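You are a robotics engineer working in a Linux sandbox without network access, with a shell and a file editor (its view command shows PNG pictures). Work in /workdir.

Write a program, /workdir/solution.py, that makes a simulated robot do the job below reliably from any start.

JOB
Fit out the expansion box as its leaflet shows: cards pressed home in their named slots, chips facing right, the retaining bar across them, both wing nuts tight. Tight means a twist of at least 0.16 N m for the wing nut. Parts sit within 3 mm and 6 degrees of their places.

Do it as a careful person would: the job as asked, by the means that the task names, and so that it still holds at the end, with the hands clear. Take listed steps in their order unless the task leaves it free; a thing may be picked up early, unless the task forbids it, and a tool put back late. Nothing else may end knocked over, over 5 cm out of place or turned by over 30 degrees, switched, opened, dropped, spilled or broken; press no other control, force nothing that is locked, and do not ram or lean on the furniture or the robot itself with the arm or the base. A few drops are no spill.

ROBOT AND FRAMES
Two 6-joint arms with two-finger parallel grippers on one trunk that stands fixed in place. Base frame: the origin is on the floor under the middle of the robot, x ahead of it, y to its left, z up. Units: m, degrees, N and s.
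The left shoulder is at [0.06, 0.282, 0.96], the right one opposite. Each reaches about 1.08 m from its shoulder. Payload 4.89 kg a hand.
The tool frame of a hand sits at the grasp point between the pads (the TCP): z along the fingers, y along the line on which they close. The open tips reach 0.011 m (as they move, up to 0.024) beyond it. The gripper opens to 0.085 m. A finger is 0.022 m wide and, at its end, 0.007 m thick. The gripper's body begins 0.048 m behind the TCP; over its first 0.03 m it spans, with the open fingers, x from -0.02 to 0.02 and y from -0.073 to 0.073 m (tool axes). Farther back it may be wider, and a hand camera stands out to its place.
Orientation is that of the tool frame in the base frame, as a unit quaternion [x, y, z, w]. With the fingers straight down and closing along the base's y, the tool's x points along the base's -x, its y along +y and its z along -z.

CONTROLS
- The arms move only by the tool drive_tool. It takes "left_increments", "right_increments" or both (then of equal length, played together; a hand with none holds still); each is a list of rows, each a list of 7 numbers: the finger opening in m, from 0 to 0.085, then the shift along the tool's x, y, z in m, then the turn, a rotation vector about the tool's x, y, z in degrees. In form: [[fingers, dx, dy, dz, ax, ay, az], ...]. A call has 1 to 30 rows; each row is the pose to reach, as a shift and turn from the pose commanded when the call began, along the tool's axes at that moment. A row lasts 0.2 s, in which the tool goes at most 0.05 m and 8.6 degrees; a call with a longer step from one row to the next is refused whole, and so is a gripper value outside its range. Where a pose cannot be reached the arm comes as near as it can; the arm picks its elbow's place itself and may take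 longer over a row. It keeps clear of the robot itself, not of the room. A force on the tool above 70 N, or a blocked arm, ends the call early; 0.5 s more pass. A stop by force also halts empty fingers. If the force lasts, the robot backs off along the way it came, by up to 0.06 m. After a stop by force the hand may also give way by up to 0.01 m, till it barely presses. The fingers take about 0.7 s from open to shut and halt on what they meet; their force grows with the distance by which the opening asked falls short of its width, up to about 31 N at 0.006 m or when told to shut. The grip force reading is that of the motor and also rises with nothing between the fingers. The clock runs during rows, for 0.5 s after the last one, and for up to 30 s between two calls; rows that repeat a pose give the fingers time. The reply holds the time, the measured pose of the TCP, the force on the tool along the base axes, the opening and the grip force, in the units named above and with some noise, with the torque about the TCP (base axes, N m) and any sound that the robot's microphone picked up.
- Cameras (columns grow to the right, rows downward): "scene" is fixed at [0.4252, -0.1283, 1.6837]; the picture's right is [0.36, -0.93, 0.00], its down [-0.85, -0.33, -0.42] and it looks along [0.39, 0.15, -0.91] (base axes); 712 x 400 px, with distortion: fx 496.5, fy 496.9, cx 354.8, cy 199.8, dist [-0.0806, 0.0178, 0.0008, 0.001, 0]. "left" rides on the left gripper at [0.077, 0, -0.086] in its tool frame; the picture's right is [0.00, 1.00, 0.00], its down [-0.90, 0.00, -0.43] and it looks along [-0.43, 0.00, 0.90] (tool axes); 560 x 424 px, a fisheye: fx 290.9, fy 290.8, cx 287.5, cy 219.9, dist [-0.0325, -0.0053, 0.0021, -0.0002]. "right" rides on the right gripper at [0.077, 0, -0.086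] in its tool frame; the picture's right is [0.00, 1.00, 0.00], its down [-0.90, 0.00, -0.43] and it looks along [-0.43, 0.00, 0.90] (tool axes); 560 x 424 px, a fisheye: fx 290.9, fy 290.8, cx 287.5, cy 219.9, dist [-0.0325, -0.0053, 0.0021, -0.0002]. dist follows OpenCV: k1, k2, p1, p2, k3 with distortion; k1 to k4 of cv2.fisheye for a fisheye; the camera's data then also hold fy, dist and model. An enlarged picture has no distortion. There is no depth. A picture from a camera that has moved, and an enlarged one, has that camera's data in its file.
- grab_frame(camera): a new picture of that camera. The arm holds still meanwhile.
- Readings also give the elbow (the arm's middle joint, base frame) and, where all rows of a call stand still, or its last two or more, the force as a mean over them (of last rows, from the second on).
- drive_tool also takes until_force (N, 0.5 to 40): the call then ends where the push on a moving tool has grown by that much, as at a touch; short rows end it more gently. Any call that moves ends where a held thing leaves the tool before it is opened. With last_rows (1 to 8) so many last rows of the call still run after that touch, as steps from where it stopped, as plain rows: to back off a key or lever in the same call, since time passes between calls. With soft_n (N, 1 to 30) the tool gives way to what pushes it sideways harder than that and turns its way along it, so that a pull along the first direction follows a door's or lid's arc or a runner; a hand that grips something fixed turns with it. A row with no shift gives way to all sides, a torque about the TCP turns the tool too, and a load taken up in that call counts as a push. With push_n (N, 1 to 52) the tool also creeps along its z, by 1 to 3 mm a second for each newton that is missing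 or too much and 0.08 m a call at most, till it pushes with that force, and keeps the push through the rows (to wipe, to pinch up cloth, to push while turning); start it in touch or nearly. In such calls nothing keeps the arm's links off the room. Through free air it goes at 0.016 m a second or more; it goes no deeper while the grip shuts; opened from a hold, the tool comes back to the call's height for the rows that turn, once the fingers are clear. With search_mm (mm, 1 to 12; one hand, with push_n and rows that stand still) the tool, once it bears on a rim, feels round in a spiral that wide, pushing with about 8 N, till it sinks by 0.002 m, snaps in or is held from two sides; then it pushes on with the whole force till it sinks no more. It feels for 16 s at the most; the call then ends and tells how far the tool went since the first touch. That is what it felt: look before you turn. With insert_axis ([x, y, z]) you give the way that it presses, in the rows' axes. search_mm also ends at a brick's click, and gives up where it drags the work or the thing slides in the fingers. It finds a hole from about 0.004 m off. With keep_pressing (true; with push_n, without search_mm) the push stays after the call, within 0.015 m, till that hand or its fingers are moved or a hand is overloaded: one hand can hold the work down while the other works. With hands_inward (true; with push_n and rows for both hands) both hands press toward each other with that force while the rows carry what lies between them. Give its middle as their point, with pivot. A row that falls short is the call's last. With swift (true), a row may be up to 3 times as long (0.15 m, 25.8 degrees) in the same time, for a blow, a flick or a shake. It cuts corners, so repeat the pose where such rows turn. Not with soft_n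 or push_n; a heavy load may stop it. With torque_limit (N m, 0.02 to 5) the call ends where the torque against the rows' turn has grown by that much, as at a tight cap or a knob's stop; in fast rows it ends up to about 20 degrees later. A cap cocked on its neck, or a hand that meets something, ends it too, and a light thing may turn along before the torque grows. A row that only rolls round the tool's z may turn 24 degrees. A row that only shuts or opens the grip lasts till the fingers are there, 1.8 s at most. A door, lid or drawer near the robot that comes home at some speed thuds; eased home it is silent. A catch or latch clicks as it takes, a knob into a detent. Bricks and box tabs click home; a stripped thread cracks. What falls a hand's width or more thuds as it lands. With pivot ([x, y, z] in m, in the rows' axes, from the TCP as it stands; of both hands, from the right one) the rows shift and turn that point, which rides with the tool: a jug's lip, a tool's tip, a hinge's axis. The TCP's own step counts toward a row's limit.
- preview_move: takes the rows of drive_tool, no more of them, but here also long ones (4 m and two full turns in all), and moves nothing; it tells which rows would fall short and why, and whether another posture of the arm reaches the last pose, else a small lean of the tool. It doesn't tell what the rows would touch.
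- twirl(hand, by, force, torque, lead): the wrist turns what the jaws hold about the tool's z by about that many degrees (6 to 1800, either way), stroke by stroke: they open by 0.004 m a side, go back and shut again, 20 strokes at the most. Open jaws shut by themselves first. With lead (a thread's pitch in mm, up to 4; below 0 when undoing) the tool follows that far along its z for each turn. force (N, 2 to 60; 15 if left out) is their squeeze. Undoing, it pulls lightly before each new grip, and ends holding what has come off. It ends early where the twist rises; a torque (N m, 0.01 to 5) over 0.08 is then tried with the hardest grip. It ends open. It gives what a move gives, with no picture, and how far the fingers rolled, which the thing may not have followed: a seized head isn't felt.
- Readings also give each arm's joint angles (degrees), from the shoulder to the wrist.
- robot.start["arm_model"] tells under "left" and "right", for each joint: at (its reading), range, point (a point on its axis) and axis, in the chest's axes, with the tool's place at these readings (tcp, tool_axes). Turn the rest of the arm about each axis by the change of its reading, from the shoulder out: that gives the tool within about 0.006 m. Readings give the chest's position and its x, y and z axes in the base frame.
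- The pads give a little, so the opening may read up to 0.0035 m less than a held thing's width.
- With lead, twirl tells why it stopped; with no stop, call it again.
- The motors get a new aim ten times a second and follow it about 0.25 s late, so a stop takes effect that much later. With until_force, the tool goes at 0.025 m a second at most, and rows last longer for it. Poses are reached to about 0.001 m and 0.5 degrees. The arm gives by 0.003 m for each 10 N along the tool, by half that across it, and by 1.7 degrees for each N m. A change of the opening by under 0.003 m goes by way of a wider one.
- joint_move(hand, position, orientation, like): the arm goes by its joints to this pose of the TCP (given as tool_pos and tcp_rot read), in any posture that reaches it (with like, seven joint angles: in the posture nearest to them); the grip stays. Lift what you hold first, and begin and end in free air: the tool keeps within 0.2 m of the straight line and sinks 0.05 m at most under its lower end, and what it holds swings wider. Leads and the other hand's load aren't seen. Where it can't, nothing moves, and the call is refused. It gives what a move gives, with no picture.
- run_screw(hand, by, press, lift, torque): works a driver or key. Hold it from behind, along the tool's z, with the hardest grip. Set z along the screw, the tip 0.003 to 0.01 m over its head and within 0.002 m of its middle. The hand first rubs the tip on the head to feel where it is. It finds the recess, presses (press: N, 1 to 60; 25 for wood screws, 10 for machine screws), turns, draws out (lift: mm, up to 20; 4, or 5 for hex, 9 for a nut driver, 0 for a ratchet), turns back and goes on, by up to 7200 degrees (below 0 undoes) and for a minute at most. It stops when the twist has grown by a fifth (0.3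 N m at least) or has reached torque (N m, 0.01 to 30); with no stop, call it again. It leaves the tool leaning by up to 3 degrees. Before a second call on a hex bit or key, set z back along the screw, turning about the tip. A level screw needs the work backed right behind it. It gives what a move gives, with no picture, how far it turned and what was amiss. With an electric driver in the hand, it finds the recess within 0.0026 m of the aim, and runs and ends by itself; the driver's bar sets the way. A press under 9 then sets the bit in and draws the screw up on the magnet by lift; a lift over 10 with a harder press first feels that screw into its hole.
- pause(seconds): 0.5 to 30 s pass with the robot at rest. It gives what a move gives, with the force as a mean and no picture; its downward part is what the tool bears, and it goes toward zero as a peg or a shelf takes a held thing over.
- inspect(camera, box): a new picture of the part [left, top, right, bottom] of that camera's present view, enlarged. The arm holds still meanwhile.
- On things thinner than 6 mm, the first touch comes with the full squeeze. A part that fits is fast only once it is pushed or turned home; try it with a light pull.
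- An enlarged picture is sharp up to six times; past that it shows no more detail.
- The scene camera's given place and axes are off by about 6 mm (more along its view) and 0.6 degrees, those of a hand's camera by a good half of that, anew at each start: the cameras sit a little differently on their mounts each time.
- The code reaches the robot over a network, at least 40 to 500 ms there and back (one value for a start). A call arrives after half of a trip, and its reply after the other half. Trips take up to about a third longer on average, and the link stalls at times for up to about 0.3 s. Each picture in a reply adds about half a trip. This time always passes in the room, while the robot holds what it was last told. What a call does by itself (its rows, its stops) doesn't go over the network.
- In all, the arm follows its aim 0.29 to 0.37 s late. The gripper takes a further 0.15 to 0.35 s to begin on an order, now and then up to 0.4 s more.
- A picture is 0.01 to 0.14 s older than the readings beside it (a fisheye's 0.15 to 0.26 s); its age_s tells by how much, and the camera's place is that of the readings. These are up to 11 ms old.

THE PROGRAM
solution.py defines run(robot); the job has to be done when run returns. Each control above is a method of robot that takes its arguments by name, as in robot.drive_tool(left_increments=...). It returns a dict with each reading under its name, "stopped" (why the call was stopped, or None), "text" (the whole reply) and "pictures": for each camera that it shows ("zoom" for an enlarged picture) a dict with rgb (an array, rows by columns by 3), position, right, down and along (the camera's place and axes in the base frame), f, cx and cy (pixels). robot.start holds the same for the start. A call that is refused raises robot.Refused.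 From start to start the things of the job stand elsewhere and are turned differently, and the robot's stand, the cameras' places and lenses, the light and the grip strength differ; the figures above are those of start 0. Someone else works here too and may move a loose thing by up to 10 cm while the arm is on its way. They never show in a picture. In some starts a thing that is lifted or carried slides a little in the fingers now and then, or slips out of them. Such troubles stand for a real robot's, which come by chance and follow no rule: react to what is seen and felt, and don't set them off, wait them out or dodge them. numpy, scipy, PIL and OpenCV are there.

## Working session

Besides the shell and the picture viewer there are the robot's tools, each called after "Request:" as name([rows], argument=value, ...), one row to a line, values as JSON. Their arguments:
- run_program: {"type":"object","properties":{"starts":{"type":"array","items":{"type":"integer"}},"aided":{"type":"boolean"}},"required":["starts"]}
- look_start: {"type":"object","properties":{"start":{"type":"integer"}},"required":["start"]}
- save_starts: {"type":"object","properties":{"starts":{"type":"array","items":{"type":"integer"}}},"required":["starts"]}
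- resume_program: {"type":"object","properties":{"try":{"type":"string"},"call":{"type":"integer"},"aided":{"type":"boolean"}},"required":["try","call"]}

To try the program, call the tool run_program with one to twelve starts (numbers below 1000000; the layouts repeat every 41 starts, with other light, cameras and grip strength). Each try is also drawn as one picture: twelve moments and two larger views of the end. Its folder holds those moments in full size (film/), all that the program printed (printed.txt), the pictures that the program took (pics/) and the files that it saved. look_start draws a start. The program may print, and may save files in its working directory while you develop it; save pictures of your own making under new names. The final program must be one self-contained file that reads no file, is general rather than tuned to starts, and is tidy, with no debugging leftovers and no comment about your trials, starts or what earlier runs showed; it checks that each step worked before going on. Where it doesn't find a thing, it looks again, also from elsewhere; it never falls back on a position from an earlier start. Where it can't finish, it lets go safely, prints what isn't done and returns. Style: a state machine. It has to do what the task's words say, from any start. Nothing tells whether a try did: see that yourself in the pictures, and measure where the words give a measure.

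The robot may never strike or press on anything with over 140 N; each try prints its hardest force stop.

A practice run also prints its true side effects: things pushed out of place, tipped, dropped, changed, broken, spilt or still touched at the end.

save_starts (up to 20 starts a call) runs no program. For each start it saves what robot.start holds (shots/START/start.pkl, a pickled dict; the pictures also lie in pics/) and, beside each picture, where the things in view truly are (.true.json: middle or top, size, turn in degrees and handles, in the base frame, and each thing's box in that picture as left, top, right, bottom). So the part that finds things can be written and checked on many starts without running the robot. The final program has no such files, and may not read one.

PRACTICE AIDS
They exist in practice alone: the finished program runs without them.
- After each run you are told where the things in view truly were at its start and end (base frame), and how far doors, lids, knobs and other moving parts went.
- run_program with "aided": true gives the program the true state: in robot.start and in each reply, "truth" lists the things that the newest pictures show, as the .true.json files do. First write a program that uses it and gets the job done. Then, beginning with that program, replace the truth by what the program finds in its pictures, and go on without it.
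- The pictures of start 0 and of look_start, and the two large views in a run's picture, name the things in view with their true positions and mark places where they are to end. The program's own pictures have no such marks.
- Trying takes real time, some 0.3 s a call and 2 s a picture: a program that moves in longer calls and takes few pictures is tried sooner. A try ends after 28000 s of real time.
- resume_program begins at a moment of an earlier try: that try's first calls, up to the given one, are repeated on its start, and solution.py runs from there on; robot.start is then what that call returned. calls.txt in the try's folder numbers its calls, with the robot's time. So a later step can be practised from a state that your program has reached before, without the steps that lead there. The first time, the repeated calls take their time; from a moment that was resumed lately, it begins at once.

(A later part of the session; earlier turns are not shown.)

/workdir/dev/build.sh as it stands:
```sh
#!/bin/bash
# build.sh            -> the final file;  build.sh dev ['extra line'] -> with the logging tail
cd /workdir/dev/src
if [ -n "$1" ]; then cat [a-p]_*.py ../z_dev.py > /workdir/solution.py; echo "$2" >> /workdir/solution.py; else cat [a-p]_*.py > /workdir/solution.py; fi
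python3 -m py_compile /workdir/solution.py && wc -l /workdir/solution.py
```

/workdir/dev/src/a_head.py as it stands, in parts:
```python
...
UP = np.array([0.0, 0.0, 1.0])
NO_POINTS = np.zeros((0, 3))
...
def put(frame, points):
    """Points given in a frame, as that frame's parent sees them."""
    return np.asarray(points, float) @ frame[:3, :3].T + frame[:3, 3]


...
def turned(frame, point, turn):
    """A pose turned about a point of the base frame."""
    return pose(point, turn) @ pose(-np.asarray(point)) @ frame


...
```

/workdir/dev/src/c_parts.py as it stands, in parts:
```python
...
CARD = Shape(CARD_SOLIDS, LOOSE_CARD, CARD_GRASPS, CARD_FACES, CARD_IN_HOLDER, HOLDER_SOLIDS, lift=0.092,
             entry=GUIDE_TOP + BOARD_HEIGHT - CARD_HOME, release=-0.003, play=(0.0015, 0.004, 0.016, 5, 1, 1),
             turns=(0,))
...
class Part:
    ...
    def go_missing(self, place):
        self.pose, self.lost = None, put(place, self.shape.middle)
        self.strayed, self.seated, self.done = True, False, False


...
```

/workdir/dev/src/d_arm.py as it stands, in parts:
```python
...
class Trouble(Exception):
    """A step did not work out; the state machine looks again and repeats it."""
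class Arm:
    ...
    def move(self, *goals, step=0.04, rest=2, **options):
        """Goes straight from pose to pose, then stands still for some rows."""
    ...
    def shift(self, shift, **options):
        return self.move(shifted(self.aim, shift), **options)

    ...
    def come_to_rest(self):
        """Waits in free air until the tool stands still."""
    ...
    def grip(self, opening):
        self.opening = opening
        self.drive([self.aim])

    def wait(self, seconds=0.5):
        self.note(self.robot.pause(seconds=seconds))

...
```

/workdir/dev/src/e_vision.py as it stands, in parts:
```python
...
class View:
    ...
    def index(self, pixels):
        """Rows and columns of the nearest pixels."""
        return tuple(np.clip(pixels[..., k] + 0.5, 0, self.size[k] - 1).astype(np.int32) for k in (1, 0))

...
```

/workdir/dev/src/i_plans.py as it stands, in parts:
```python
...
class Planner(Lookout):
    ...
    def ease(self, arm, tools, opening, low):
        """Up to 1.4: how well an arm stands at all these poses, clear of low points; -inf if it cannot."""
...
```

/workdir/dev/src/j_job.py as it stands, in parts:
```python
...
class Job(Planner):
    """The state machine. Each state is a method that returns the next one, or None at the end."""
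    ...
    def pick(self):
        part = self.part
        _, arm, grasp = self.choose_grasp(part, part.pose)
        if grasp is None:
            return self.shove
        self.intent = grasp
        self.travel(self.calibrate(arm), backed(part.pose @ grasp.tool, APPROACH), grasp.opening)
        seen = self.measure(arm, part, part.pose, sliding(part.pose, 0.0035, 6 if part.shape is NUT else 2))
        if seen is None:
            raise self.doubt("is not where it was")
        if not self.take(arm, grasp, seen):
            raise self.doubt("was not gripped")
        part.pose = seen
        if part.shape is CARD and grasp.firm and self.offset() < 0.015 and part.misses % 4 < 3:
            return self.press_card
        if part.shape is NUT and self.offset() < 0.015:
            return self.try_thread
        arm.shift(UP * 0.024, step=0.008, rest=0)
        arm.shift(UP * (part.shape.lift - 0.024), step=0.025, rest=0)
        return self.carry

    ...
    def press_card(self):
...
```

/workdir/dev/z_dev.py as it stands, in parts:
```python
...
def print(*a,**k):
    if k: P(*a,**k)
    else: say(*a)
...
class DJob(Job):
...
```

Request:
run_program(starts=[1037,1038,1039,1040,1041,1042,1043,1044,1045,1046,1047,1048])

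```text
start 1037: the program ran to its end; ended at 1383 s after 827 calls; force stops 0; side effects: none; picture: runs/058_start1037/film.png
truly, at the start (base frame, m): expansion box middle [0.858, -0.084, 0.8], turned -101.0 degrees; retaining bar middle [0.858, 0.107, 0.759], turned -11.0 degrees; memory card middle [0.813, -0.406, 0.788], turned -99.0 degrees; video card middle [0.829, -0.297, 0.788], turned 81.0 degrees; sound card middle [0.807, -0.442, 0.788], turned -99.0 degrees; disk card middle [0.824, -0.335, 0.788], turned -99.0 degrees; printer card middle [0.819, -0.368, 0.788], turned 81.0 degrees; wing nut middle [0.837, 0.265, 0.748], turned -65.0 degrees; wing nut middle [0.889, 0.182, 0.748], turned 58.0 degrees; card holder middle [0.818, -0.37, 0.752], turned -99.0 degrees
truly, at the end (base frame, m): expansion box middle [0.857, -0.084, 0.8], turned -101.0 degrees; retaining bar middle [0.866, -0.085, 0.849], turned 79.0 degrees; memory card middle [0.879, -0.015, 0.801], turned -101.0 degrees; video card middle [0.872, -0.05, 0.801], turned -101.0 degrees; sound card middle [0.865, -0.085, 0.801], turned -101.0 degrees; disk card middle [0.859, -0.121, 0.801], turned -101.0 degrees; printer card middle [0.852, -0.156, 0.801], turned -101.0 degrees; wing nut middle [0.846, -0.187, 0.861], turned 71.0 degrees; wing nut middle [0.885, 0.017, 0.861], turned -107.0 degrees; folded club t-shirt middle [0.582, 0.538, 0.771], turned -89.0 degrees; folded club t-shirt middle [0.585, 0.542, 0.75], turned -91.0 degrees
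the memory card is in place
the video card is in place
the sound card is in place
the disk card is in place
the printer card is in place
the retaining bar is in place
the right wing nut slipped out of the right hand
the right wing nut is tight at 0.25 N m
the right wing nut is in place
the left wing nut slipped out of the left hand
the left wing nut is tight at 0.24 N m
the left wing nut is in place
the expansion box is fitted out

start 1038: the program ran to its end; ended at 1126 s after 658 calls; force stops 0; side effects: none; picture: runs/058_start1038/film.png
truly, at the start (base frame, m): expansion box middle [0.453, 0.52, 0.8], turned -139.0 degrees; retaining bar middle [0.342, 0.609, 0.759], turned 49.0 degrees; memory card middle [0.661, 0.313, 0.788], turned -23.0 degrees; video card middle [0.559, 0.356, 0.788], turned 157.0 degrees; sound card middle [0.694, 0.3, 0.788], turned -23.0 degrees; disk card middle [0.595, 0.341, 0.788], turned -23.0 degrees; printer card middle [0.626, 0.328, 0.788], turned 157.0 degrees; wing nut middle [0.245, 0.713, 0.748], turned 132.0 degrees; wing nut middle [0.277, 0.759, 0.748], turned -171.0 degrees; bar rest middle [0.342, 0.609, 0.747], turned -41.0 degrees; expansion box leaflet middle [0.638, 0.616, 0.889], turned -47.0 degrees; card holder middle [0.627, 0.328, 0.752], turned -23.0 degrees
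truly, at the end (base frame, m): expansion box middle [0.452, 0.519, 0.8], turned -139.0 degrees; retaining bar middle [0.459, 0.513, 0.849], turned 41.0 degrees; memory card middle [0.512, 0.56, 0.801], turned -139.0 degrees; video card middle [0.485, 0.536, 0.801], turned -139.0 degrees; sound card middle [0.458, 0.513, 0.801], turned -139.0 degrees; disk card middle [0.431, 0.489, 0.801], turned -139.0 degrees; printer card middle [0.403, 0.466, 0.801], turned -139.0 degrees; wing nut middle [0.537, 0.581, 0.861], turned -44.0 degrees; wing nut middle [0.379, 0.445, 0.861], turned 60.0 degrees
the memory card is in place
the video card is in place
the sound card is in place
the disk card is in place
the printer card is in place
the retaining bar is in place
the right wing nut is tight at 0.27 N m
the right wing nut is in place
the left wing nut is tight at 0.24 N m
the left wing nut is in place
the expansion box is fitted out

start 1039: the program ran to its end; ended at 948 s after 640 calls; force stops 0; side effects: none; picture: runs/058_start1039/film.png
truly, at the start (base frame, m): expansion box middle [0.72, -0.013, 0.8], turned -101.0 degrees; retaining bar middle [0.755, 0.182, 0.759], turned 2.0 degrees; memory card middle [0.748, -0.325, 0.788], turned -52.0 degrees; video card middle [0.68, -0.238, 0.788], turned 128.0 degrees; sound card middle [0.77, -0.353, 0.788], turned -52.0 degrees; disk card middle [0.703, -0.268, 0.788], turned -52.0 degrees; printer card middle [0.724, -0.295, 0.788], turned 128.0 degrees; wing nut middle [0.7, 0.361, 0.748], turned 136.0 degrees; wing nut middle [0.941, 0.268, 0.748], turned -31.0 degrees; bar rest middle [0.755, 0.182, 0.747], turned -88.0 degrees; card holder middle [0.725, -0.296, 0.752], turned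 -52.0 degrees; microswitch middle [0.533, -0.69, 0.745], turned 70.0 degrees; stick shaft middle [0.699, -0.755, 0.788], turned -90.0 degrees; gate plate middle [0.659, -0.755, 0.761], turned -90.0 degrees; expansion box leaflet middle [0.918, -0.132, 0.889], turned -92.0 degrees; parts rest middle [0.677, -0.755, 0.749], turned -90.0 degrees
truly, at the end (base frame, m): expansion box middle [0.72, -0.013, 0.8], turned -101.0 degrees; retaining bar middle [0.729, -0.015, 0.849], turned -101.0 degrees; memory card middle [0.743, 0.056, 0.801], turned -101.0 degrees; video card middle [0.736, 0.021, 0.801], turned -101.0 degrees; sound card middle [0.729, -0.015, 0.801], turned -101.0 degrees; disk card middle [0.722, -0.05, 0.801], turned -101.0 degrees; printer card middle [0.714, -0.085, 0.801], turned -101.0 degrees; wing nut middle [0.749, 0.087, 0.861], turned 40.0 degrees; wing nut middle [0.708, -0.117, 0.861], turned -57.0 degrees; folded club t-shirt middle [0.482, 0.588, 0.771], turned -89.0 degrees; folded club t-shirt middle [0.485, 0.592, 0.75], turned -91.0 degrees; card holder middle [0.725, -0.296, 0.752], turned -52.0 degrees
the memory card is in place
the video card is in place
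the sound card is in place
the disk card is in place
the printer card is in place
the retaining bar is in place
the right wing nut is tight at 0.24 N m
the right wing nut is in place
the left wing nut is tight at 0.25 N m
the left wing nut is in place
the expansion box is fitted out

start 1040: the program ran to its end; ended at 1184 s after 686 calls; force stops 0; side effects: none; picture: runs/058_start1040/film.png
truly, at the start (base frame, m): expansion box middle [0.476, -0.495, 0.8], turned -42.0 degrees; retaining bar middle [0.582, -0.377, 0.759], turned -75.0 degrees; memory card middle [0.273, -0.639, 0.788], turned -130.0 degrees; video card middle [0.345, -0.555, 0.788], turned 50.0 degrees; sound card middle [0.25, -0.667, 0.788], turned -130.0 degrees; disk card middle [0.32, -0.584, 0.788], turned -130.0 degrees; printer card middle [0.298, -0.61, 0.788], turned 50.0 degrees; wing nut middle [0.703, -0.282, 0.748], turned -88.0 degrees; wing nut middle [0.812, -0.325, 0.748], turned 119.0 degrees; stick shaft middle [-0.075, -0.993, 0.788], turned -135.0 degrees; gate plate middle [-0.103, -0.964, 0.761], turned -135.0 degrees; parts rest middle [-0.091, -0.977, 0.749], turned -135.0 degrees; card holder middle [0.297, -0.611, 0.752], turned -130.0 degrees; folded club t-shirt middle [0.721, 0.11, 0.771], turned -134.0 degrees
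truly, at the end (base frame, m): expansion box middle [0.475, -0.495, 0.8], turned -42.0 degrees; retaining bar middle [0.481, -0.489, 0.849], turned 138.0 degrees; memory card middle [0.427, -0.44, 0.801], turned -42.0 degrees; video card middle [0.454, -0.464, 0.801], turned -42.0 degrees; sound card middle [0.481, -0.488, 0.801], turned -42.0 degrees; disk card middle [0.507, -0.513, 0.801], turned -42.0 degrees; printer card middle [0.534, -0.537, 0.801], turned -42.0 degrees; wing nut middle [0.403, -0.419, 0.861], turned -86.0 degrees; wing nut middle [0.558, -0.558, 0.861], turned 56.0 degrees; stick shaft middle [-0.075, -0.993, 0.788], turned -135.0 degrees
the memory card is in place
the video card is in place
the sound card is in place
the disk card is in place
the printer card is in place
the retaining bar is in place
the left wing nut slipped out of the right hand
the left wing nut is tight at 0.28 N m
the left wing nut is in place
the right wing nut is tight at 0.24 N m
the right wing nut is in place
the expansion box is fitted out

start 1041: the program ran to its end; ended at 1093 s after 683 calls; force stops 0; side effects: none; picture: runs/058_start1041/film.png
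truly, at the start (base frame, m): expansion box middle [0.783, -0.029, 0.8], turned -89.0 degrees; retaining bar middle [0.803, 0.155, 0.759], turned -1.0 degrees; memory card middle [0.85, -0.316, 0.788], turned -80.0 degrees; video card middle [0.831, -0.207, 0.788], turned 100.0 degrees; sound card middle [0.857, -0.351, 0.788], turned -80.0 degrees; disk card middle [0.838, -0.245, 0.788], turned -80.0 degrees; printer card middle [0.844, -0.278, 0.788], turned 100.0 degrees; wing nut middle [0.769, 0.227, 0.748], turned 16.0 degrees; wing nut middle [0.983, 0.166, 0.748], turned -49.0 degrees; bar rest middle [0.803, 0.155, 0.747], turned -91.0 degrees; card holder middle [0.844, -0.279, 0.752], turned -80.0 degrees; expansion box leaflet middle [0.984, -0.106, 0.889], turned -90.0 degrees
truly, at the end (base frame, m): expansion box middle [0.784, -0.029, 0.8], turned -89.0 degrees; retaining bar middle [0.792, -0.03, 0.849], turned -89.0 degrees; memory card middle [0.791, 0.043, 0.801], turned -89.0 degrees; video card middle [0.792, 0.007, 0.801], turned -89.0 degrees; sound card middle [0.792, -0.029, 0.801], turned -89.0 degrees; disk card middle [0.793, -0.065, 0.801], turned -89.0 degrees; printer card middle [0.793, -0.101, 0.801], turned -89.0 degrees; wing nut middle [0.79, 0.075, 0.861], turned -28.0 degrees; wing nut middle [0.794, -0.133, 0.861], turned -34.0 degrees; folded club t-shirt middle [0.532, 0.588, 0.771], turned -89.0 degrees; folded club t-shirt middle [0.535, 0.592, 0.75], turned -91.0 degrees
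the memory card is in place
the video card is in place
the sound card is in place
the disk card is in place
the printer card is in place
the retaining bar is in place
the right wing nut is tight at 0.26 N m
the right wing nut is in place
the left wing nut is tight at 0.26 N m
the left wing nut is in place
the expansion box is fitted out

start 1042: the program ran to its end; ended at 957 s after 637 calls; force stops 0; side effects: none; picture: runs/058_start1042/film.png
truly, at the start (base frame, m): expansion box middle [0.494, -0.524, 0.8], turned -127.0 degrees; retaining bar middle [0.649, -0.353, 0.759], turned -42.0 degrees; memory card middle [0.251, -0.693, 0.788], turned -125.0 degrees; video card middle [0.315, -0.603, 0.788], turned 55.0 degrees; sound card middle [0.23, -0.722, 0.788], turned -125.0 degrees; disk card middle [0.292, -0.634, 0.788], turned -125.0 degrees; printer card middle [0.273, -0.662, 0.788], turned 55.0 degrees; wing nut middle [0.742, -0.206, 0.748], turned -49.0 degrees; wing nut middle [0.779, -0.3, 0.748], turned -116.0 degrees; card holder middle [0.272, -0.663, 0.752], turned -125.0 degrees; stick shaft middle [-0.075, -0.993, 0.788], turned -135.0 degrees; folded club t-shirt middle [0.721, 0.11, 0.771], turned -134.0 degrees
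truly, at the end (base frame, m): expansion box middle [0.494, -0.524, 0.8], turned -128.0 degrees; retaining bar middle [0.501, -0.53, 0.849], turned -128.0 degrees; memory card middle [0.545, -0.472, 0.801], turned -127.0 degrees; video card middle [0.523, -0.501, 0.801], turned -127.0 degrees; sound card middle [0.501, -0.529, 0.801], turned -127.0 degrees; disk card middle [0.479, -0.558, 0.801], turned -128.0 degrees; printer card middle [0.457, -0.586, 0.801], turned -128.0 degrees; wing nut middle [0.564, -0.447, 0.861], turned -154.0 degrees; wing nut middle [0.437, -0.611, 0.861], turned -178.0 degrees; card holder middle [0.272, -0.663, 0.752], turned -125.0 degrees
the memory card is in place
the video card is in place
the sound card is in place
the disk card is in place
a card is not fast: pressing on the printer card
the printer card is in place
the retaining bar is in place
the right wing nut is tight at 0.26 N m
the right wing nut is in place
the left wing nut is tight at 0.27 N m
the left wing nut is in place
the expansion box is fitted out

start 1043: the program ran to its end; ended at 1174 s after 660 calls; force stops 0; side effects: none; picture: runs/058_start1043/film.png
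truly, at the start (base frame, m): expansion box middle [0.731, 0.088, 0.8], turned -109.0 degrees; retaining bar middle [0.764, 0.286, 0.759], turned 11.0 degrees; memory card middle [0.719, -0.282, 0.788], turned -81.0 degrees; video card middle [0.701, -0.173, 0.788], turned 99.0 degrees; sound card middle [0.724, -0.317, 0.788], turned -81.0 degrees; disk card middle [0.707, -0.211, 0.788], turned -81.0 degrees; printer card middle [0.712, -0.244, 0.788], turned 99.0 degrees; wing nut middle [0.738, 0.412, 0.748], turned 88.0 degrees; wing nut middle [0.863, 0.442, 0.748], turned -79.0 degrees; card holder middle [0.712, -0.245, 0.752], turned -81.0 degrees; bar rest middle [0.764, 0.286, 0.747], turned -79.0 degrees; expansion box leaflet middle [0.94, 0.043, 0.889], turned -90.0 degrees; microswitch middle [0.533, -0.589, 0.745], turned 70.0 degrees; stick shaft middle [0.699, -0.655, 0.788], turned -90.0 degrees
truly, at the end (base frame, m): expansion box middle [0.732, 0.088, 0.8], turned -109.0 degrees; retaining bar middle [0.74, 0.086, 0.849], turned 71.0 degrees; memory card middle [0.763, 0.154, 0.801], turned -109.0 degrees; video card middle [0.751, 0.12, 0.801], turned -109.0 degrees; sound card middle [0.74, 0.086, 0.801], turned -109.0 degrees; disk card middle [0.728, 0.051, 0.801], turned -108.0 degrees; printer card middle [0.717, 0.017, 0.801], turned -109.0 degrees; wing nut middle [0.773, 0.184, 0.861], turned 44.0 degrees; wing nut middle [0.706, -0.013, 0.861], turned -163.0 degrees; folded club t-shirt middle [0.482, 0.688, 0.771], turned -89.0 degrees; folded club t-shirt middle [0.485, 0.692, 0.75], turned -91.0 degrees; microswitch middle [0.533, -0.589, 0.745], turned 70.0 degrees; microswitch middle [0.524, -0.658, 0.745], turned -165.0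 degrees
the memory card is in place
the video card is in place
the sound card is in place
the disk card is in place
the printer card is in place
the retaining bar is in place
the right wing nut is tight at 0.24 N m
the right wing nut is in place
the left wing nut is tight at 0.26 N m
the left wing nut is in place
the expansion box is fitted out

start 1044: the program ran to its end; ended at 1092 s after 702 calls; force stops 0; side effects: none; picture: runs/058_start1044/film.png
truly, at the start (base frame, m): expansion box middle [0.724, -0.086, 0.8], turned -78.0 degrees; retaining bar middle [0.743, 0.105, 0.759], turned -6.0 degrees; memory card middle [0.691, -0.385, 0.788], turned -98.0 degrees; video card middle [0.706, -0.276, 0.788], turned 82.0 degrees; sound card middle [0.686, -0.42, 0.788], turned -98.0 degrees; disk card middle [0.701, -0.313, 0.788], turned -98.0 degrees; printer card middle [0.696, -0.347, 0.788], turned 82.0 degrees; wing nut middle [0.802, 0.224, 0.748], turned 138.0 degrees; wing nut middle [0.908, 0.232, 0.748], turned 15.0 degrees; card holder middle [0.696, -0.348, 0.752], turned -98.0 degrees; bar rest middle [0.743, 0.105, 0.747], turned -96.0 degrees
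truly, at the end (base frame, m): expansion box middle [0.723, -0.086, 0.8], turned -78.0 degrees; retaining bar middle [0.731, -0.085, 0.849], turned -78.0 degrees; memory card middle [0.717, -0.013, 0.801], turned -78.0 degrees; video card middle [0.724, -0.049, 0.801], turned -78.0 degrees; sound card middle [0.731, -0.084, 0.801], turned -78.0 degrees; disk card middle [0.739, -0.119, 0.801], turned -78.0 degrees; printer card middle [0.746, -0.154, 0.801], turned -78.0 degrees; wing nut middle [0.71, 0.018, 0.861], turned 29.0 degrees; wing nut middle [0.753, -0.186, 0.861], turned 47.0 degrees; folded club t-shirt middle [0.482, 0.538, 0.771], turned -89.0 degrees; folded club t-shirt middle [0.485, 0.542, 0.75], turned -91.0 degrees; microswitch middle [0.533, -0.74, 0.745], turned 70.0 degrees
the memory card is in place
the video card is in place
the sound card is in place
the disk card is in place
the printer card is in place
the retaining bar is in place
the right wing nut is tight at 0.25 N m
the right wing nut is in place
the left wing nut is tight at 0.26 N m
the left wing nut is in place
the expansion box is fitted out

start 1045: the program ran to its end; ended at 1102 s after 652 calls; force stops 0; side effects: none; picture: runs/058_start1045/film.png
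truly, at the start (base frame, m): expansion box middle [0.684, -0.06, 0.8], turned -93.0 degrees; retaining bar middle [0.74, 0.127, 0.759], turned 4.0 degrees; memory card middle [0.699, -0.406, 0.788], turned -76.0 degrees; video card middle [0.672, -0.3, 0.788], turned 104.0 degrees; sound card middle [0.708, -0.441, 0.788], turned -76.0 degrees; disk card middle [0.681, -0.337, 0.788], turned -76.0 degrees; printer card middle [0.69, -0.369, 0.788], turned 104.0 degrees; wing nut middle [0.699, 0.278, 0.748], turned -3.0 degrees; wing nut middle [0.853, 0.189, 0.748], turned 159.0 degrees; bar rest middle [0.74, 0.127, 0.747], turned -86.0 degrees; card holder middle [0.69, -0.37, 0.752], turned -76.0 degrees
truly, at the end (base frame, m): expansion box middle [0.683, -0.06, 0.8], turned -93.0 degrees; retaining bar middle [0.692, -0.06, 0.849], turned 87.0 degrees; memory card middle [0.696, 0.012, 0.801], turned -93.0 degrees; video card middle [0.694, -0.024, 0.801], turned -93.0 degrees; sound card middle [0.692, -0.06, 0.801], turned -93.0 degrees; disk card middle [0.69, -0.096, 0.801], turned -93.0 degrees; printer card middle [0.688, -0.132, 0.801], turned -93.0 degrees; wing nut middle [0.698, 0.043, 0.861], turned -150.0 degrees; wing nut middle [0.686, -0.164, 0.861], turned 14.0 degrees; folded club t-shirt middle [0.432, 0.538, 0.771], turned -89.0 degrees; folded club t-shirt middle [0.435, 0.542, 0.75], turned -91.0 degrees; microswitch middle [0.483, -0.739, 0.745], turned 70.0 degrees
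the memory card is in place
the video card is in place
the sound card is in place
the disk card is in place
the printer card is in place
the retaining bar is in place
the right wing nut is tight at 0.26 N m
the right wing nut is in place
the left wing nut is tight at 0.25 N m
the left wing nut is in place
the expansion box is fitted out

start 1046: the program ran to its end; ended at 1221 s after 660 calls; force stops 0; side effects: none; picture: runs/058_start1046/film.png
truly, at the start (base frame, m): expansion box middle [0.735, -0.056, 0.8], turned -74.0 degrees; retaining bar middle [0.739, 0.129, 0.759], turned 9.0 degrees; memory card middle [0.737, -0.349, 0.788], turned -80.0 degrees; video card middle [0.718, -0.241, 0.788], turned 100.0 degrees; sound card middle [0.744, -0.385, 0.788], turned -80.0 degrees; disk card middle [0.725, -0.278, 0.788], turned -80.0 degrees; printer card middle [0.731, -0.311, 0.788], turned 100.0 degrees; wing nut middle [0.639, 0.254, 0.748], turned 124.0 degrees; wing nut middle [0.791, 0.234, 0.748], turned 101.0 degrees; bar rest middle [0.739, 0.129, 0.747], turned -81.0 degrees; card holder middle [0.731, -0.313, 0.752], turned -80.0 degrees; expansion box leaflet middle [0.938, -0.045, 0.889], turned -89.0 degrees
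truly, at the end (base frame, m): expansion box middle [0.735, -0.056, 0.8], turned -73.0 degrees; retaining bar middle [0.742, -0.053, 0.849], turned 106.0 degrees; memory card middle [0.722, 0.016, 0.801], turned -73.0 degrees; video card middle [0.733, -0.019, 0.801], turned -73.0 degrees; sound card middle [0.743, -0.053, 0.801], turned -73.0 degrees; disk card middle [0.753, -0.088, 0.801], turned -73.0 degrees; printer card middle [0.763, -0.122, 0.801], turned -73.0 degrees; wing nut middle [0.713, 0.046, 0.861], turned 5.0 degrees; wing nut middle [0.772, -0.153, 0.861], turned 47.0 degrees; folded club t-shirt middle [0.482, 0.588, 0.771], turned -89.0 degrees; folded club t-shirt middle [0.485, 0.592, 0.75], turned -91.0 degrees; card holder middle [0.731, -0.313, 0.752], turned -80.0 degrees
the memory card is in place
the video card is in place
the sound card is in place
the disk card is in place
the printer card is in place
the retaining bar is in place
the right wing nut is tight at 0.26 N m
the right wing nut is in place
the left wing nut is tight at 0.28 N m
the left wing nut is in place
the expansion box is fitted out

start 1047: the program ran to its end; ended at 875 s after 602 calls; force stops 0; side effects: none; picture: runs/058_start1047/film.png
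truly, at the start (base frame, m): expansion box middle [0.495, 0.485, 0.8], turned -51.0 degrees; retaining bar middle [0.35, 0.622, 0.759], turned 72.0 degrees; memory card middle [0.686, 0.249, 0.788], turned -64.0 degrees; video card middle [0.638, 0.348, 0.788], turned 116.0 degrees; sound card middle [0.702, 0.216, 0.788], turned -64.0 degrees; disk card middle [0.655, 0.314, 0.788], turned -64.0 degrees; printer card middle [0.67, 0.283, 0.788], turned 116.0 degrees; wing nut middle [0.237, 0.739, 0.748], turned -142.0 degrees; wing nut middle [0.366, 0.786, 0.748], turned -30.0 degrees; expansion box leaflet middle [0.643, 0.604, 0.889], turned -48.0 degrees; bar rest middle [0.35, 0.622, 0.747], turned -18.0 degrees; card holder middle [0.67, 0.282, 0.752], turned -64.0 degrees
truly, at the end (base frame, m): expansion box middle [0.495, 0.485, 0.8], turned -51.0 degrees; retaining bar middle [0.502, 0.49, 0.849], turned -51.0 degrees; memory card middle [0.457, 0.546, 0.801], turned -52.0 degrees; video card middle [0.479, 0.518, 0.801], turned -52.0 degrees; sound card middle [0.501, 0.49, 0.801], turned -51.0 degrees; disk card middle [0.524, 0.462, 0.801], turned -51.0 degrees; printer card middle [0.546, 0.434, 0.801], turned -51.0 degrees; wing nut middle [0.437, 0.571, 0.861], turned 90.0 degrees; wing nut middle [0.566, 0.409, 0.861], turned -120.0 degrees
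the memory card is in place
the video card is in place
the sound card is in place
the disk card is in place
the printer card is in place
the retaining bar is in place
the right wing nut is tight at 0.25 N m
the right wing nut is in place
the left wing nut is tight at 0.25 N m
the left wing nut is in place
the expansion box is fitted out

start 1048: the program ran to its end; ended at 1161 s after 662 calls; force stops 0; side effects: none; picture: runs/058_start1048/film.png
truly, at the start (base frame, m): expansion box middle [0.756, 0.028, 0.8], turned -109.0 degrees; retaining bar middle [0.718, 0.246, 0.759], turned -21.0 degrees; memory card middle [0.768, -0.275, 0.788], turned -86.0 degrees; video card middle [0.761, -0.165, 0.788], turned 94.0 degrees; sound card middle [0.771, -0.311, 0.788], turned -86.0 degrees; disk card middle [0.764, -0.203, 0.788], turned -86.0 degrees; printer card middle [0.766, -0.237, 0.788], turned 94.0 degrees; wing nut middle [0.749, 0.345, 0.748], turned -48.0 degrees; wing nut middle [0.87, 0.276, 0.748], turned 113.0 degrees; bar rest middle [0.718, 0.246, 0.747], turned -111.0 degrees; card holder middle [0.766, -0.238, 0.752], turned -86.0 degrees; expansion box leaflet middle [0.931, 0.0, 0.889], turned -90.0 degrees; microswitch middle [0.533, -0.639, 0.745], turned 70.0 degrees
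truly, at the end (base frame, m): expansion box middle [0.756, 0.028, 0.8], turned -109.0 degrees; retaining bar middle [0.765, 0.025, 0.849], turned 71.0 degrees; memory card middle [0.787, 0.093, 0.801], turned -109.0 degrees; video card middle [0.776, 0.059, 0.801], turned -109.0 degrees; sound card middle [0.764, 0.025, 0.801], turned -109.0 degrees; disk card middle [0.752, -0.009, 0.801], turned -109.0 degrees; printer card middle [0.741, -0.043, 0.801], turned -109.0 degrees; wing nut middle [0.731, -0.073, 0.861], turned -163.0 degrees; wing nut middle [0.798, 0.123, 0.861], turned 177.0 degrees; folded club t-shirt middle [0.482, 0.638, 0.771], turned -89.0 degrees; folded club t-shirt middle [0.485, 0.642, 0.75], turned -91.0 degrees; microswitch middle [0.533, -0.639, 0.745], turned 70.0 degrees
the memory card is in place
the video card is in place
the sound card is in place
the disk card is in place
the printer card is in place
the retaining bar is in place
the right wing nut is tight at 0.25 N m
the right wing nut is in place
the left wing nut is tight at 0.26 N m
the left wing nut is in place
the expansion box is fitted out
```

View /workdir/runs/058_start1037/film.png

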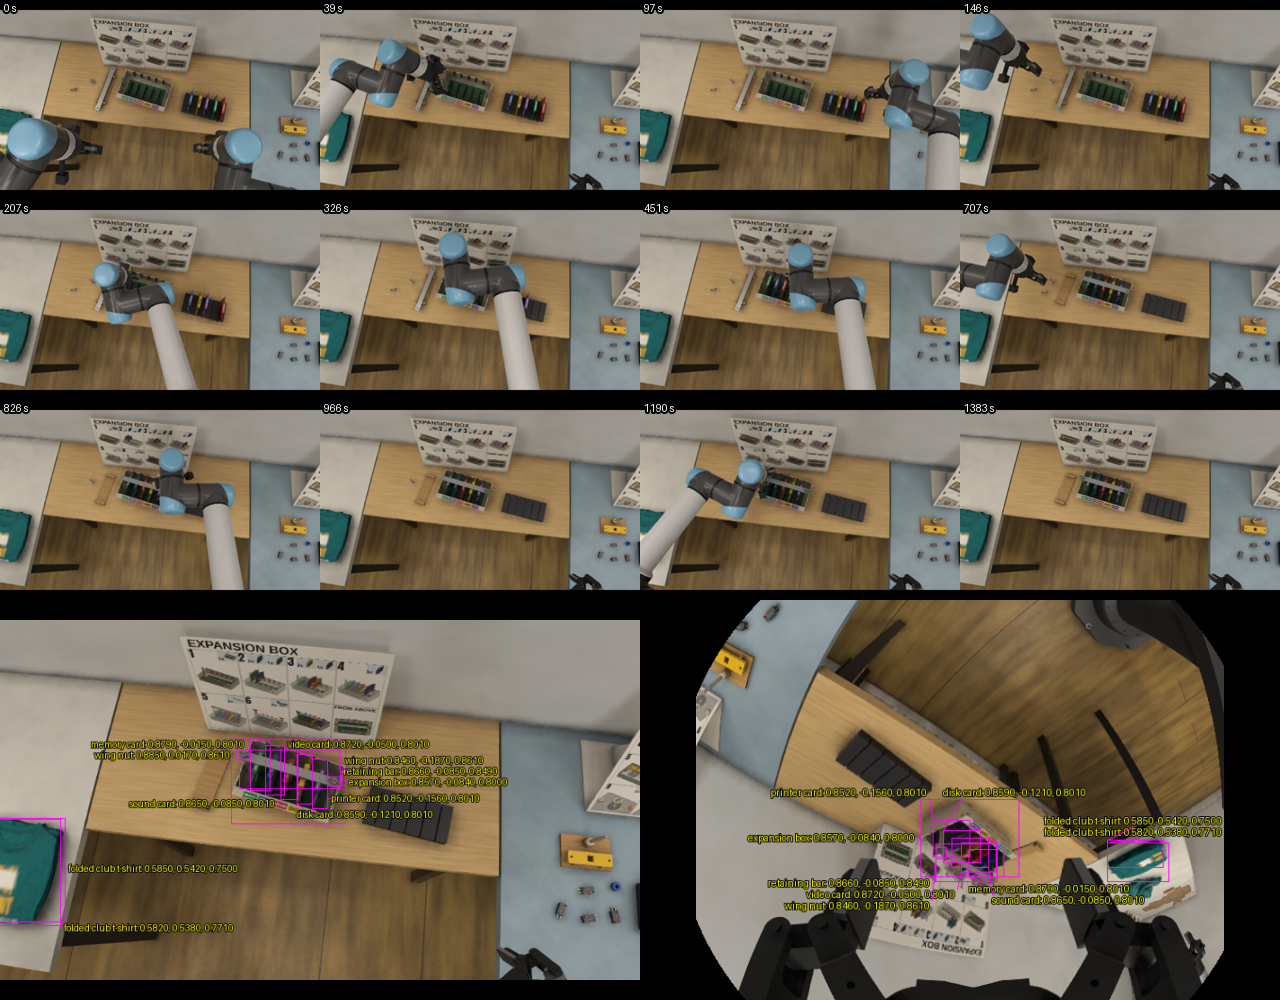

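```bash
cd /workdir; cp solution.py dev/old/solution_058.py; cat > dev/endcheck.py <<'E'
import numpy as np,sys
# rows: start | box x y yaw | bar x y yaw | 5 cards x y yaw | 2 nuts x y
for line in sys.stdin:
    v=[float(t) for t in line.split()]; s=int(v[0]); b=np.array(v[1:3]); yaw=v[3]
    pts=[v[4:6]]+[v[7+3*k:9+3*k] for k in range(5)]; yaws=[v[6]]+[v[9+3*k] for k in range(5)]; nuts=[v[22:24],v[24:26]]
    a=np.radians(yaw); R=np.array([[np.cos(a),-np.sin(a)],[np.sin(a),np.cos(a)]]); o=b+R@(0,.0085)
    loc=(np.array(pts+nuts)-o)@R; want=np.array([(0,0)]+[(.036*(k-2),0) for k in range(5)]+[(np.sign(p[0])*.104,0) for p in loc[6:]])
    dy=[abs((yaws[0]-yaw+90)%180-90)]+[abs((y-yaw+180)%360-180) for y in yaws[1:]]
    print(s,f'worst {np.linalg.norm(loc-want,axis=1).max()*1000:.1f} mm {max(dy):.0f} deg; nuts on both studs',loc[6,0]*loc[7,0]<0)
E
python3 dev/endcheck.py <<'E'
1037 .857 -.084 -101 .866 -.085 79 .879 -.015 -101 .872 -.05 -101 .865 -.085 -101 .859 -.121 -101 .852 -.156 -101 .846 -.187 .885 .017
1038 .452 .519 -139 .459 .513 41 .512 .56 -139 .485 .536 -139 .458 .513 -139 .431 .489 -139 .403 .466 -139 .537 .581 .379 .445
1039 .72 -.013 -101 .729 -.015 -101 .743 .056 -101 .736 .021 -101 .729 -.015 -101 .722 -.05 -101 .714 -.085 -101 .749 .087 .708 -.117
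1040 .475 -.495 -42 .481 -.489 138 .427 -.44 -42 .454 -.464 -42 .481 -.488 -42 .507 -.513 -42 .534 -.537 -42 .403 -.419 .558 -.558
1041 .784 -.029 -89 .792 -.03 -89 .791 .043 -89 .792 .007 -89 .792 -.029 -89 .793 -.065 -89 .793 -.101 -89 .79 .075 .794 -.133
1042 .494 -.524 -128 .501 -.53 -128 .545 -.472 -127 .523 -.501 -127 .501 -.529 -127 .479 -.558 -128 .457 -.586 -128 .564 -.447 .437 -.611
1043 .732 .088 -109 .74 .086 71 .763 .154 -109 .751 .12 -109 .74 .086 -109 .728 .051 -108 .717 .017 -109 .773 .184 .706 -.013
1044 .723 -.086 -78 .731 -.085 -78 .717 -.013 -78 .724 -.049 -78 .731 -.084 -78 .739 -.119 -78 .746 -.154 -78 .71 .018 .753 -.186
1045 .683 -.06 -93 .692 -.06 87 .696 .012 -93 .694 -.024 -93 .692 -.06 -93 .69 -.096 -93 .688 -.132 -93 .698 .043 .686 -.164
1046 .735 -.056 -73 .742 -.053 106 .722 .016 -73 .733 -.019 -73 .743 -.053 -73 .753 -.088 -73 .763 -.122 -73 .713 .046 .772 -.153
1047 .495 .485 -51 .502 .49 -51 .457 .546 -52 .479 .518 -52 .501 .49 -51 .524 .462 -51 .546 .434 -51 .437 .571 .566 .409
1048 .756 .028 -109 .765 .025 71 .787 .093 -109 .776 .059 -109 .764 .025 -109 .752 -.009 -109 .741 -.043 -109 .731 -.073 .798 .123
E
```

```text
1037 worst 0.9 mm 0 deg; nuts on both studs True
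1038 worst 1.5 mm 0 deg; nuts on both studs True
1039 worst 0.9 mm 0 deg; nuts on both studs True
1040 worst 0.8 mm 0 deg; nuts on both studs True
1041 worst 1.3 mm 0 deg; nuts on both studs True
1042 worst 0.8 mm 1 deg; nuts on both studs True
1043 worst 1.1 mm 1 deg; nuts on both studs True
1044 worst 1.0 mm 0 deg; nuts on both studs True
1045 worst 1.1 mm 0 deg; nuts on both studs True
1046 worst 1.5 mm 1 deg; nuts on both studs True
1047 worst 1.2 mm 1 deg; nuts on both studs True
1048 worst 1.0 mm 0 deg; nuts on both studs True
```

```bash
cd /workdir/dev; cat > x_cant.py <<'E'
NOTURN=True; CAP=900
SKIP=['left wing nut','right wing nut','retaining bar','sound card','disk card']
def _press(self):
    arm,p=self.arm,self.part
    if not getattr(p,'dropped',0):
        p.dropped=1; k=self.parts.index(p); a=(22,-22,14,-14,-26)[(k+int(abs(self.box[0,3])*1e4))%5]
        arm.shift(UP*.02,step=.01); P_=arm.aim@arm.held
        goal=turned(arm.aim,put(P_,CARD.middle),P_[:3,0]*a)
        if self.ease(arm,[goal],arm.width,NO_POINTS)==-np.inf: a=-a; goal=turned(arm.aim,put(P_,CARD.middle),P_[:3,0]*a)
        arm.move(goal); arm.come_to_rest(); arm.grip(arm.width+.008); arm.wait(); p.go_missing(arm.tool@arm.held); arm.load=None; self.tries=0
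        raise Trouble(f'DROPPED over slot canted {a}')
    return Job.press_card(self)
_press.__name__='press_card'; DJob.press_card=_press
E
./build.sh dev "$(cat x_cant.py)"
```

```text
2576 /workdir/solution.py
```

Request:
run_program(starts=[230,240,241,242], aided=true)

```text
start 230: the program ran to its end; ended at 910 s after 531 calls; force stops 0; side effects: xb disk is still touched; picture: runs/059_start230/film.png
truly, at the start (base frame, m): expansion box middle [0.819, -0.011, 0.8], turned -75.0 degrees; retaining bar middle [0.807, 0.187, 0.759], turned 9.0 degrees; memory card middle [0.879, -0.303, 0.788], turned -88.0 degrees; video card middle [0.875, -0.193, 0.788], turned 92.0 degrees; sound card middle [0.88, -0.339, 0.788], turned -88.0 degrees; disk card middle [0.877, -0.231, 0.788], turned -88.0 degrees; printer card middle [0.878, -0.265, 0.788], turned 92.0 degrees; wing nut middle [0.742, 0.304, 0.748], turned 116.0 degrees; wing nut middle [0.838, 0.266, 0.748], turned 131.0 degrees; bar rest middle [0.807, 0.187, 0.747], turned -81.0 degrees
truly, at the end (base frame, m): expansion box middle [0.819, -0.011, 0.8], turned -75.0 degrees; retaining bar middle [0.807, 0.187, 0.759], turned 9.0 degrees; memory card middle [0.809, 0.061, 0.801], turned -76.0 degrees; video card middle [0.818, 0.026, 0.801], turned -75.0 degrees; sound card middle [0.827, -0.009, 0.801], turned -75.0 degrees; disk card middle [0.836, -0.043, 0.845], turned -75.0 degrees; printer card middle [0.878, -0.265, 0.788], turned 92.0 degrees; wing nut middle [0.742, 0.304, 0.748], turned 116.0 degrees; wing nut middle [0.838, 0.266, 0.748], turned 131.0 degrees; expansion box leaflet middle [1.034, -0.003, 0.889], turned -89.0 degrees; card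 holder middle [0.878, -0.266, 0.752], turned -88.0 degrees; bar rest middle [0.807, 0.187, 0.747], turned -81.0 degrees; folded club t-shirt middle [0.582, 0.588, 0.771], turned -89.0 degrees; folded club t-shirt middle [0.585, 0.592, 0.75], turned -91.0 degrees
4 troubles; left: ['disk card', 'printer card'] fast 3 [910.2, 531] 132 views 681s real

start 240: the program ran to its end; ended at 909 s after 622 calls; force stops 0; side effects: none; picture: runs/059_start240/film.png
truly, at the start (base frame, m): expansion box middle [0.823, 0.15, 0.8], turned -85.0 degrees; retaining bar middle [0.808, 0.355, 0.759], turned -20.0 degrees; memory card middle [0.853, -0.17, 0.788], turned -101.0 degrees; video card middle [0.873, -0.061, 0.788], turned 79.0 degrees; sound card middle [0.846, -0.205, 0.788], turned -101.0 degrees; disk card middle [0.866, -0.099, 0.788], turned -101.0 degrees; printer card middle [0.86, -0.132, 0.788], turned 79.0 degrees; wing nut middle [0.852, 0.451, 0.748], turned 110.0 degrees; wing nut middle [1.02, 0.466, 0.748], turned 142.0 degrees; bar rest middle [0.808, 0.355, 0.747], turned -110.0 degrees
truly, at the end (base frame, m): expansion box middle [0.822, 0.15, 0.8], turned -85.0 degrees; retaining bar middle [0.808, 0.355, 0.759], turned -20.0 degrees; memory card middle [0.824, 0.222, 0.801], turned -85.0 degrees; video card middle [0.828, 0.186, 0.801], turned -85.0 degrees; sound card middle [0.831, 0.151, 0.801], turned -85.0 degrees; disk card middle [0.834, 0.115, 0.801], turned -85.0 degrees; printer card middle [0.838, 0.079, 0.801], turned -85.0 degrees; wing nut middle [0.852, 0.451, 0.748], turned 110.0 degrees; wing nut middle [1.02, 0.466, 0.748], turned 142.0 degrees; expansion box leaflet middle [1.038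, 0.169, 0.889], turned -91.0 degrees; card holder middle [0.86, -0.133, 0.752], turned -101.0 degrees; bar rest middle [0.808, 0.355, 0.747], turned -110.0 degrees; microswitch middle [0.633, -0.54, 0.745], turned 70.0 degrees; microswitch middle [0.624, -0.609, 0.745], turned -165.0 degrees
5 troubles; left: ['printer card'] fast 5 [908.5, 622] 147 views 714s real

start 241: the program ran to its end; ended at 913 s after 583 calls; force stops 0; side effects: none; picture: runs/059_start241/film.png
truly, at the start (base frame, m): expansion box middle [0.819, -0.005, 0.8], turned -94.0 degrees; retaining bar middle [0.84, 0.18, 0.759], turned -6.0 degrees; memory card middle [0.785, -0.309, 0.788], turned -112.0 degrees; video card middle [0.827, -0.207, 0.788], turned 68.0 degrees; sound card middle [0.772, -0.342, 0.788], turned -112.0 degrees; disk card middle [0.812, -0.242, 0.788], turned -112.0 degrees; printer card middle [0.8, -0.273, 0.788], turned 68.0 degrees; wing nut middle [0.799, 0.333, 0.748], turned -1.0 degrees; wing nut middle [0.794, 0.264, 0.748], turned 59.0 degrees; bar rest middle [0.84, 0.18, 0.747], turned -96.0 degrees; microswitch middle [0.633, -0.64, 0.745], turned 70.0 degrees; card holder middle [0.799, -0.275, 0.752], turned -112.0 degrees; microswitch middle [0.624, -0.709, 0.745], turned -165.0 degrees; microswitch middle [0.685, -0.701, 0.745], turned 10.0 degrees; gate plate middle [0.759, -0.705, 0.761], turned -90.0 degrees; stick shaft middle [0.799, -0.705, 0.788], turned -90.0 degrees
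truly, at the end (base frame, m): expansion box middle [0.819, -0.005, 0.8], turned -94.0 degrees; retaining bar middle [0.84, 0.18, 0.759], turned -6.0 degrees; memory card middle [0.832, 0.067, 0.801], turned -94.0 degrees; video card middle [0.829, 0.031, 0.801], turned -94.0 degrees; sound card middle [0.827, -0.005, 0.801], turned -94.0 degrees; disk card middle [0.825, -0.041, 0.801], turned -93.0 degrees; printer card middle [0.83, -0.08, 0.815], turned -93.0 degrees; wing nut middle [0.799, 0.333, 0.748], turned -1.0 degrees; wing nut middle [0.794, 0.264, 0.748], turned 59.0 degrees; expansion box leaflet middle [1.016, -0.071, 0.889], turned -85.0 degrees; card holder middle [0.799, -0.275, 0.752], turned -112.0 degrees; bar rest middle [0.84, 0.18, 0.747], turned -96.0 degrees; folded club t-shirt middle [0.582, 0.638, 0.771], turned -89.0 degrees; folded club t-shirt middle [0.585, 0.642, 0.75], turned -91.0 degrees
5 troubles; left: ['printer card'] fast 4 [912.4, 583] 143 views 693s real

start 242: the program ran to its end; ended at 910 s after 488 calls; force stops 0; side effects: xb disk is still touched; picture: runs/059_start242/film.png
truly, at the start (base frame, m): expansion box middle [0.776, 0.096, 0.8], turned -91.0 degrees; retaining bar middle [0.798, 0.277, 0.759], turned -12.0 degrees; memory card middle [0.79, -0.192, 0.788], turned -89.0 degrees; video card middle [0.787, -0.082, 0.788], turned 91.0 degrees; sound card middle [0.791, -0.228, 0.788], turned -89.0 degrees; disk card middle [0.788, -0.12, 0.788], turned -89.0 degrees; printer card middle [0.789, -0.154, 0.788], turned 91.0 degrees; wing nut middle [0.77, 0.41, 0.748], turned 170.0 degrees; wing nut middle [0.957, 0.448, 0.748], turned 177.0 degrees; bar rest middle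 [0.798, 0.277, 0.747], turned -102.0 degrees; card holder middle [0.789, -0.155, 0.752], turned -89.0 degrees; microswitch middle [0.583, -0.539, 0.745], turned 70.0 degrees; stick shaft middle [0.749, -0.605, 0.788], turned -90.0 degrees
truly, at the end (base frame, m): expansion box middle [0.776, 0.096, 0.8], turned -91.0 degrees; retaining bar middle [0.798, 0.277, 0.759], turned -12.0 degrees; memory card middle [0.785, 0.168, 0.801], turned -91.0 degrees; video card middle [0.785, 0.132, 0.801], turned -91.0 degrees; sound card middle [0.784, 0.096, 0.801], turned -91.0 degrees; disk card middle [0.785, 0.061, 0.845], turned -91.0 degrees; printer card middle [0.789, -0.154, 0.788], turned 91.0 degrees; wing nut middle [0.77, 0.41, 0.748], turned 170.0 degrees; wing nut middle [0.957, 0.448, 0.748], turned 177.0 degrees; expansion box leaflet middle [0.984, 0.064, 0.889], turned -89.0 degrees; card holder middle [0.789, -0.155, 0.752], turned -89.0 degrees; bar rest middle [0.798, 0.277, 0.747], turned -102.0 degrees; microswitch middle [0.583, -0.539, 0.745], turned 70.0 degrees; microswitch middle [0.574, -0.608, 0.745], turned -165.0 degrees; microswitch middle [0.635, -0.601, 0.745], turned 10.0 degrees
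4 troubles; left: ['disk card', 'printer card'] fast 3 [909.4, 488] 122 views 625s real
```

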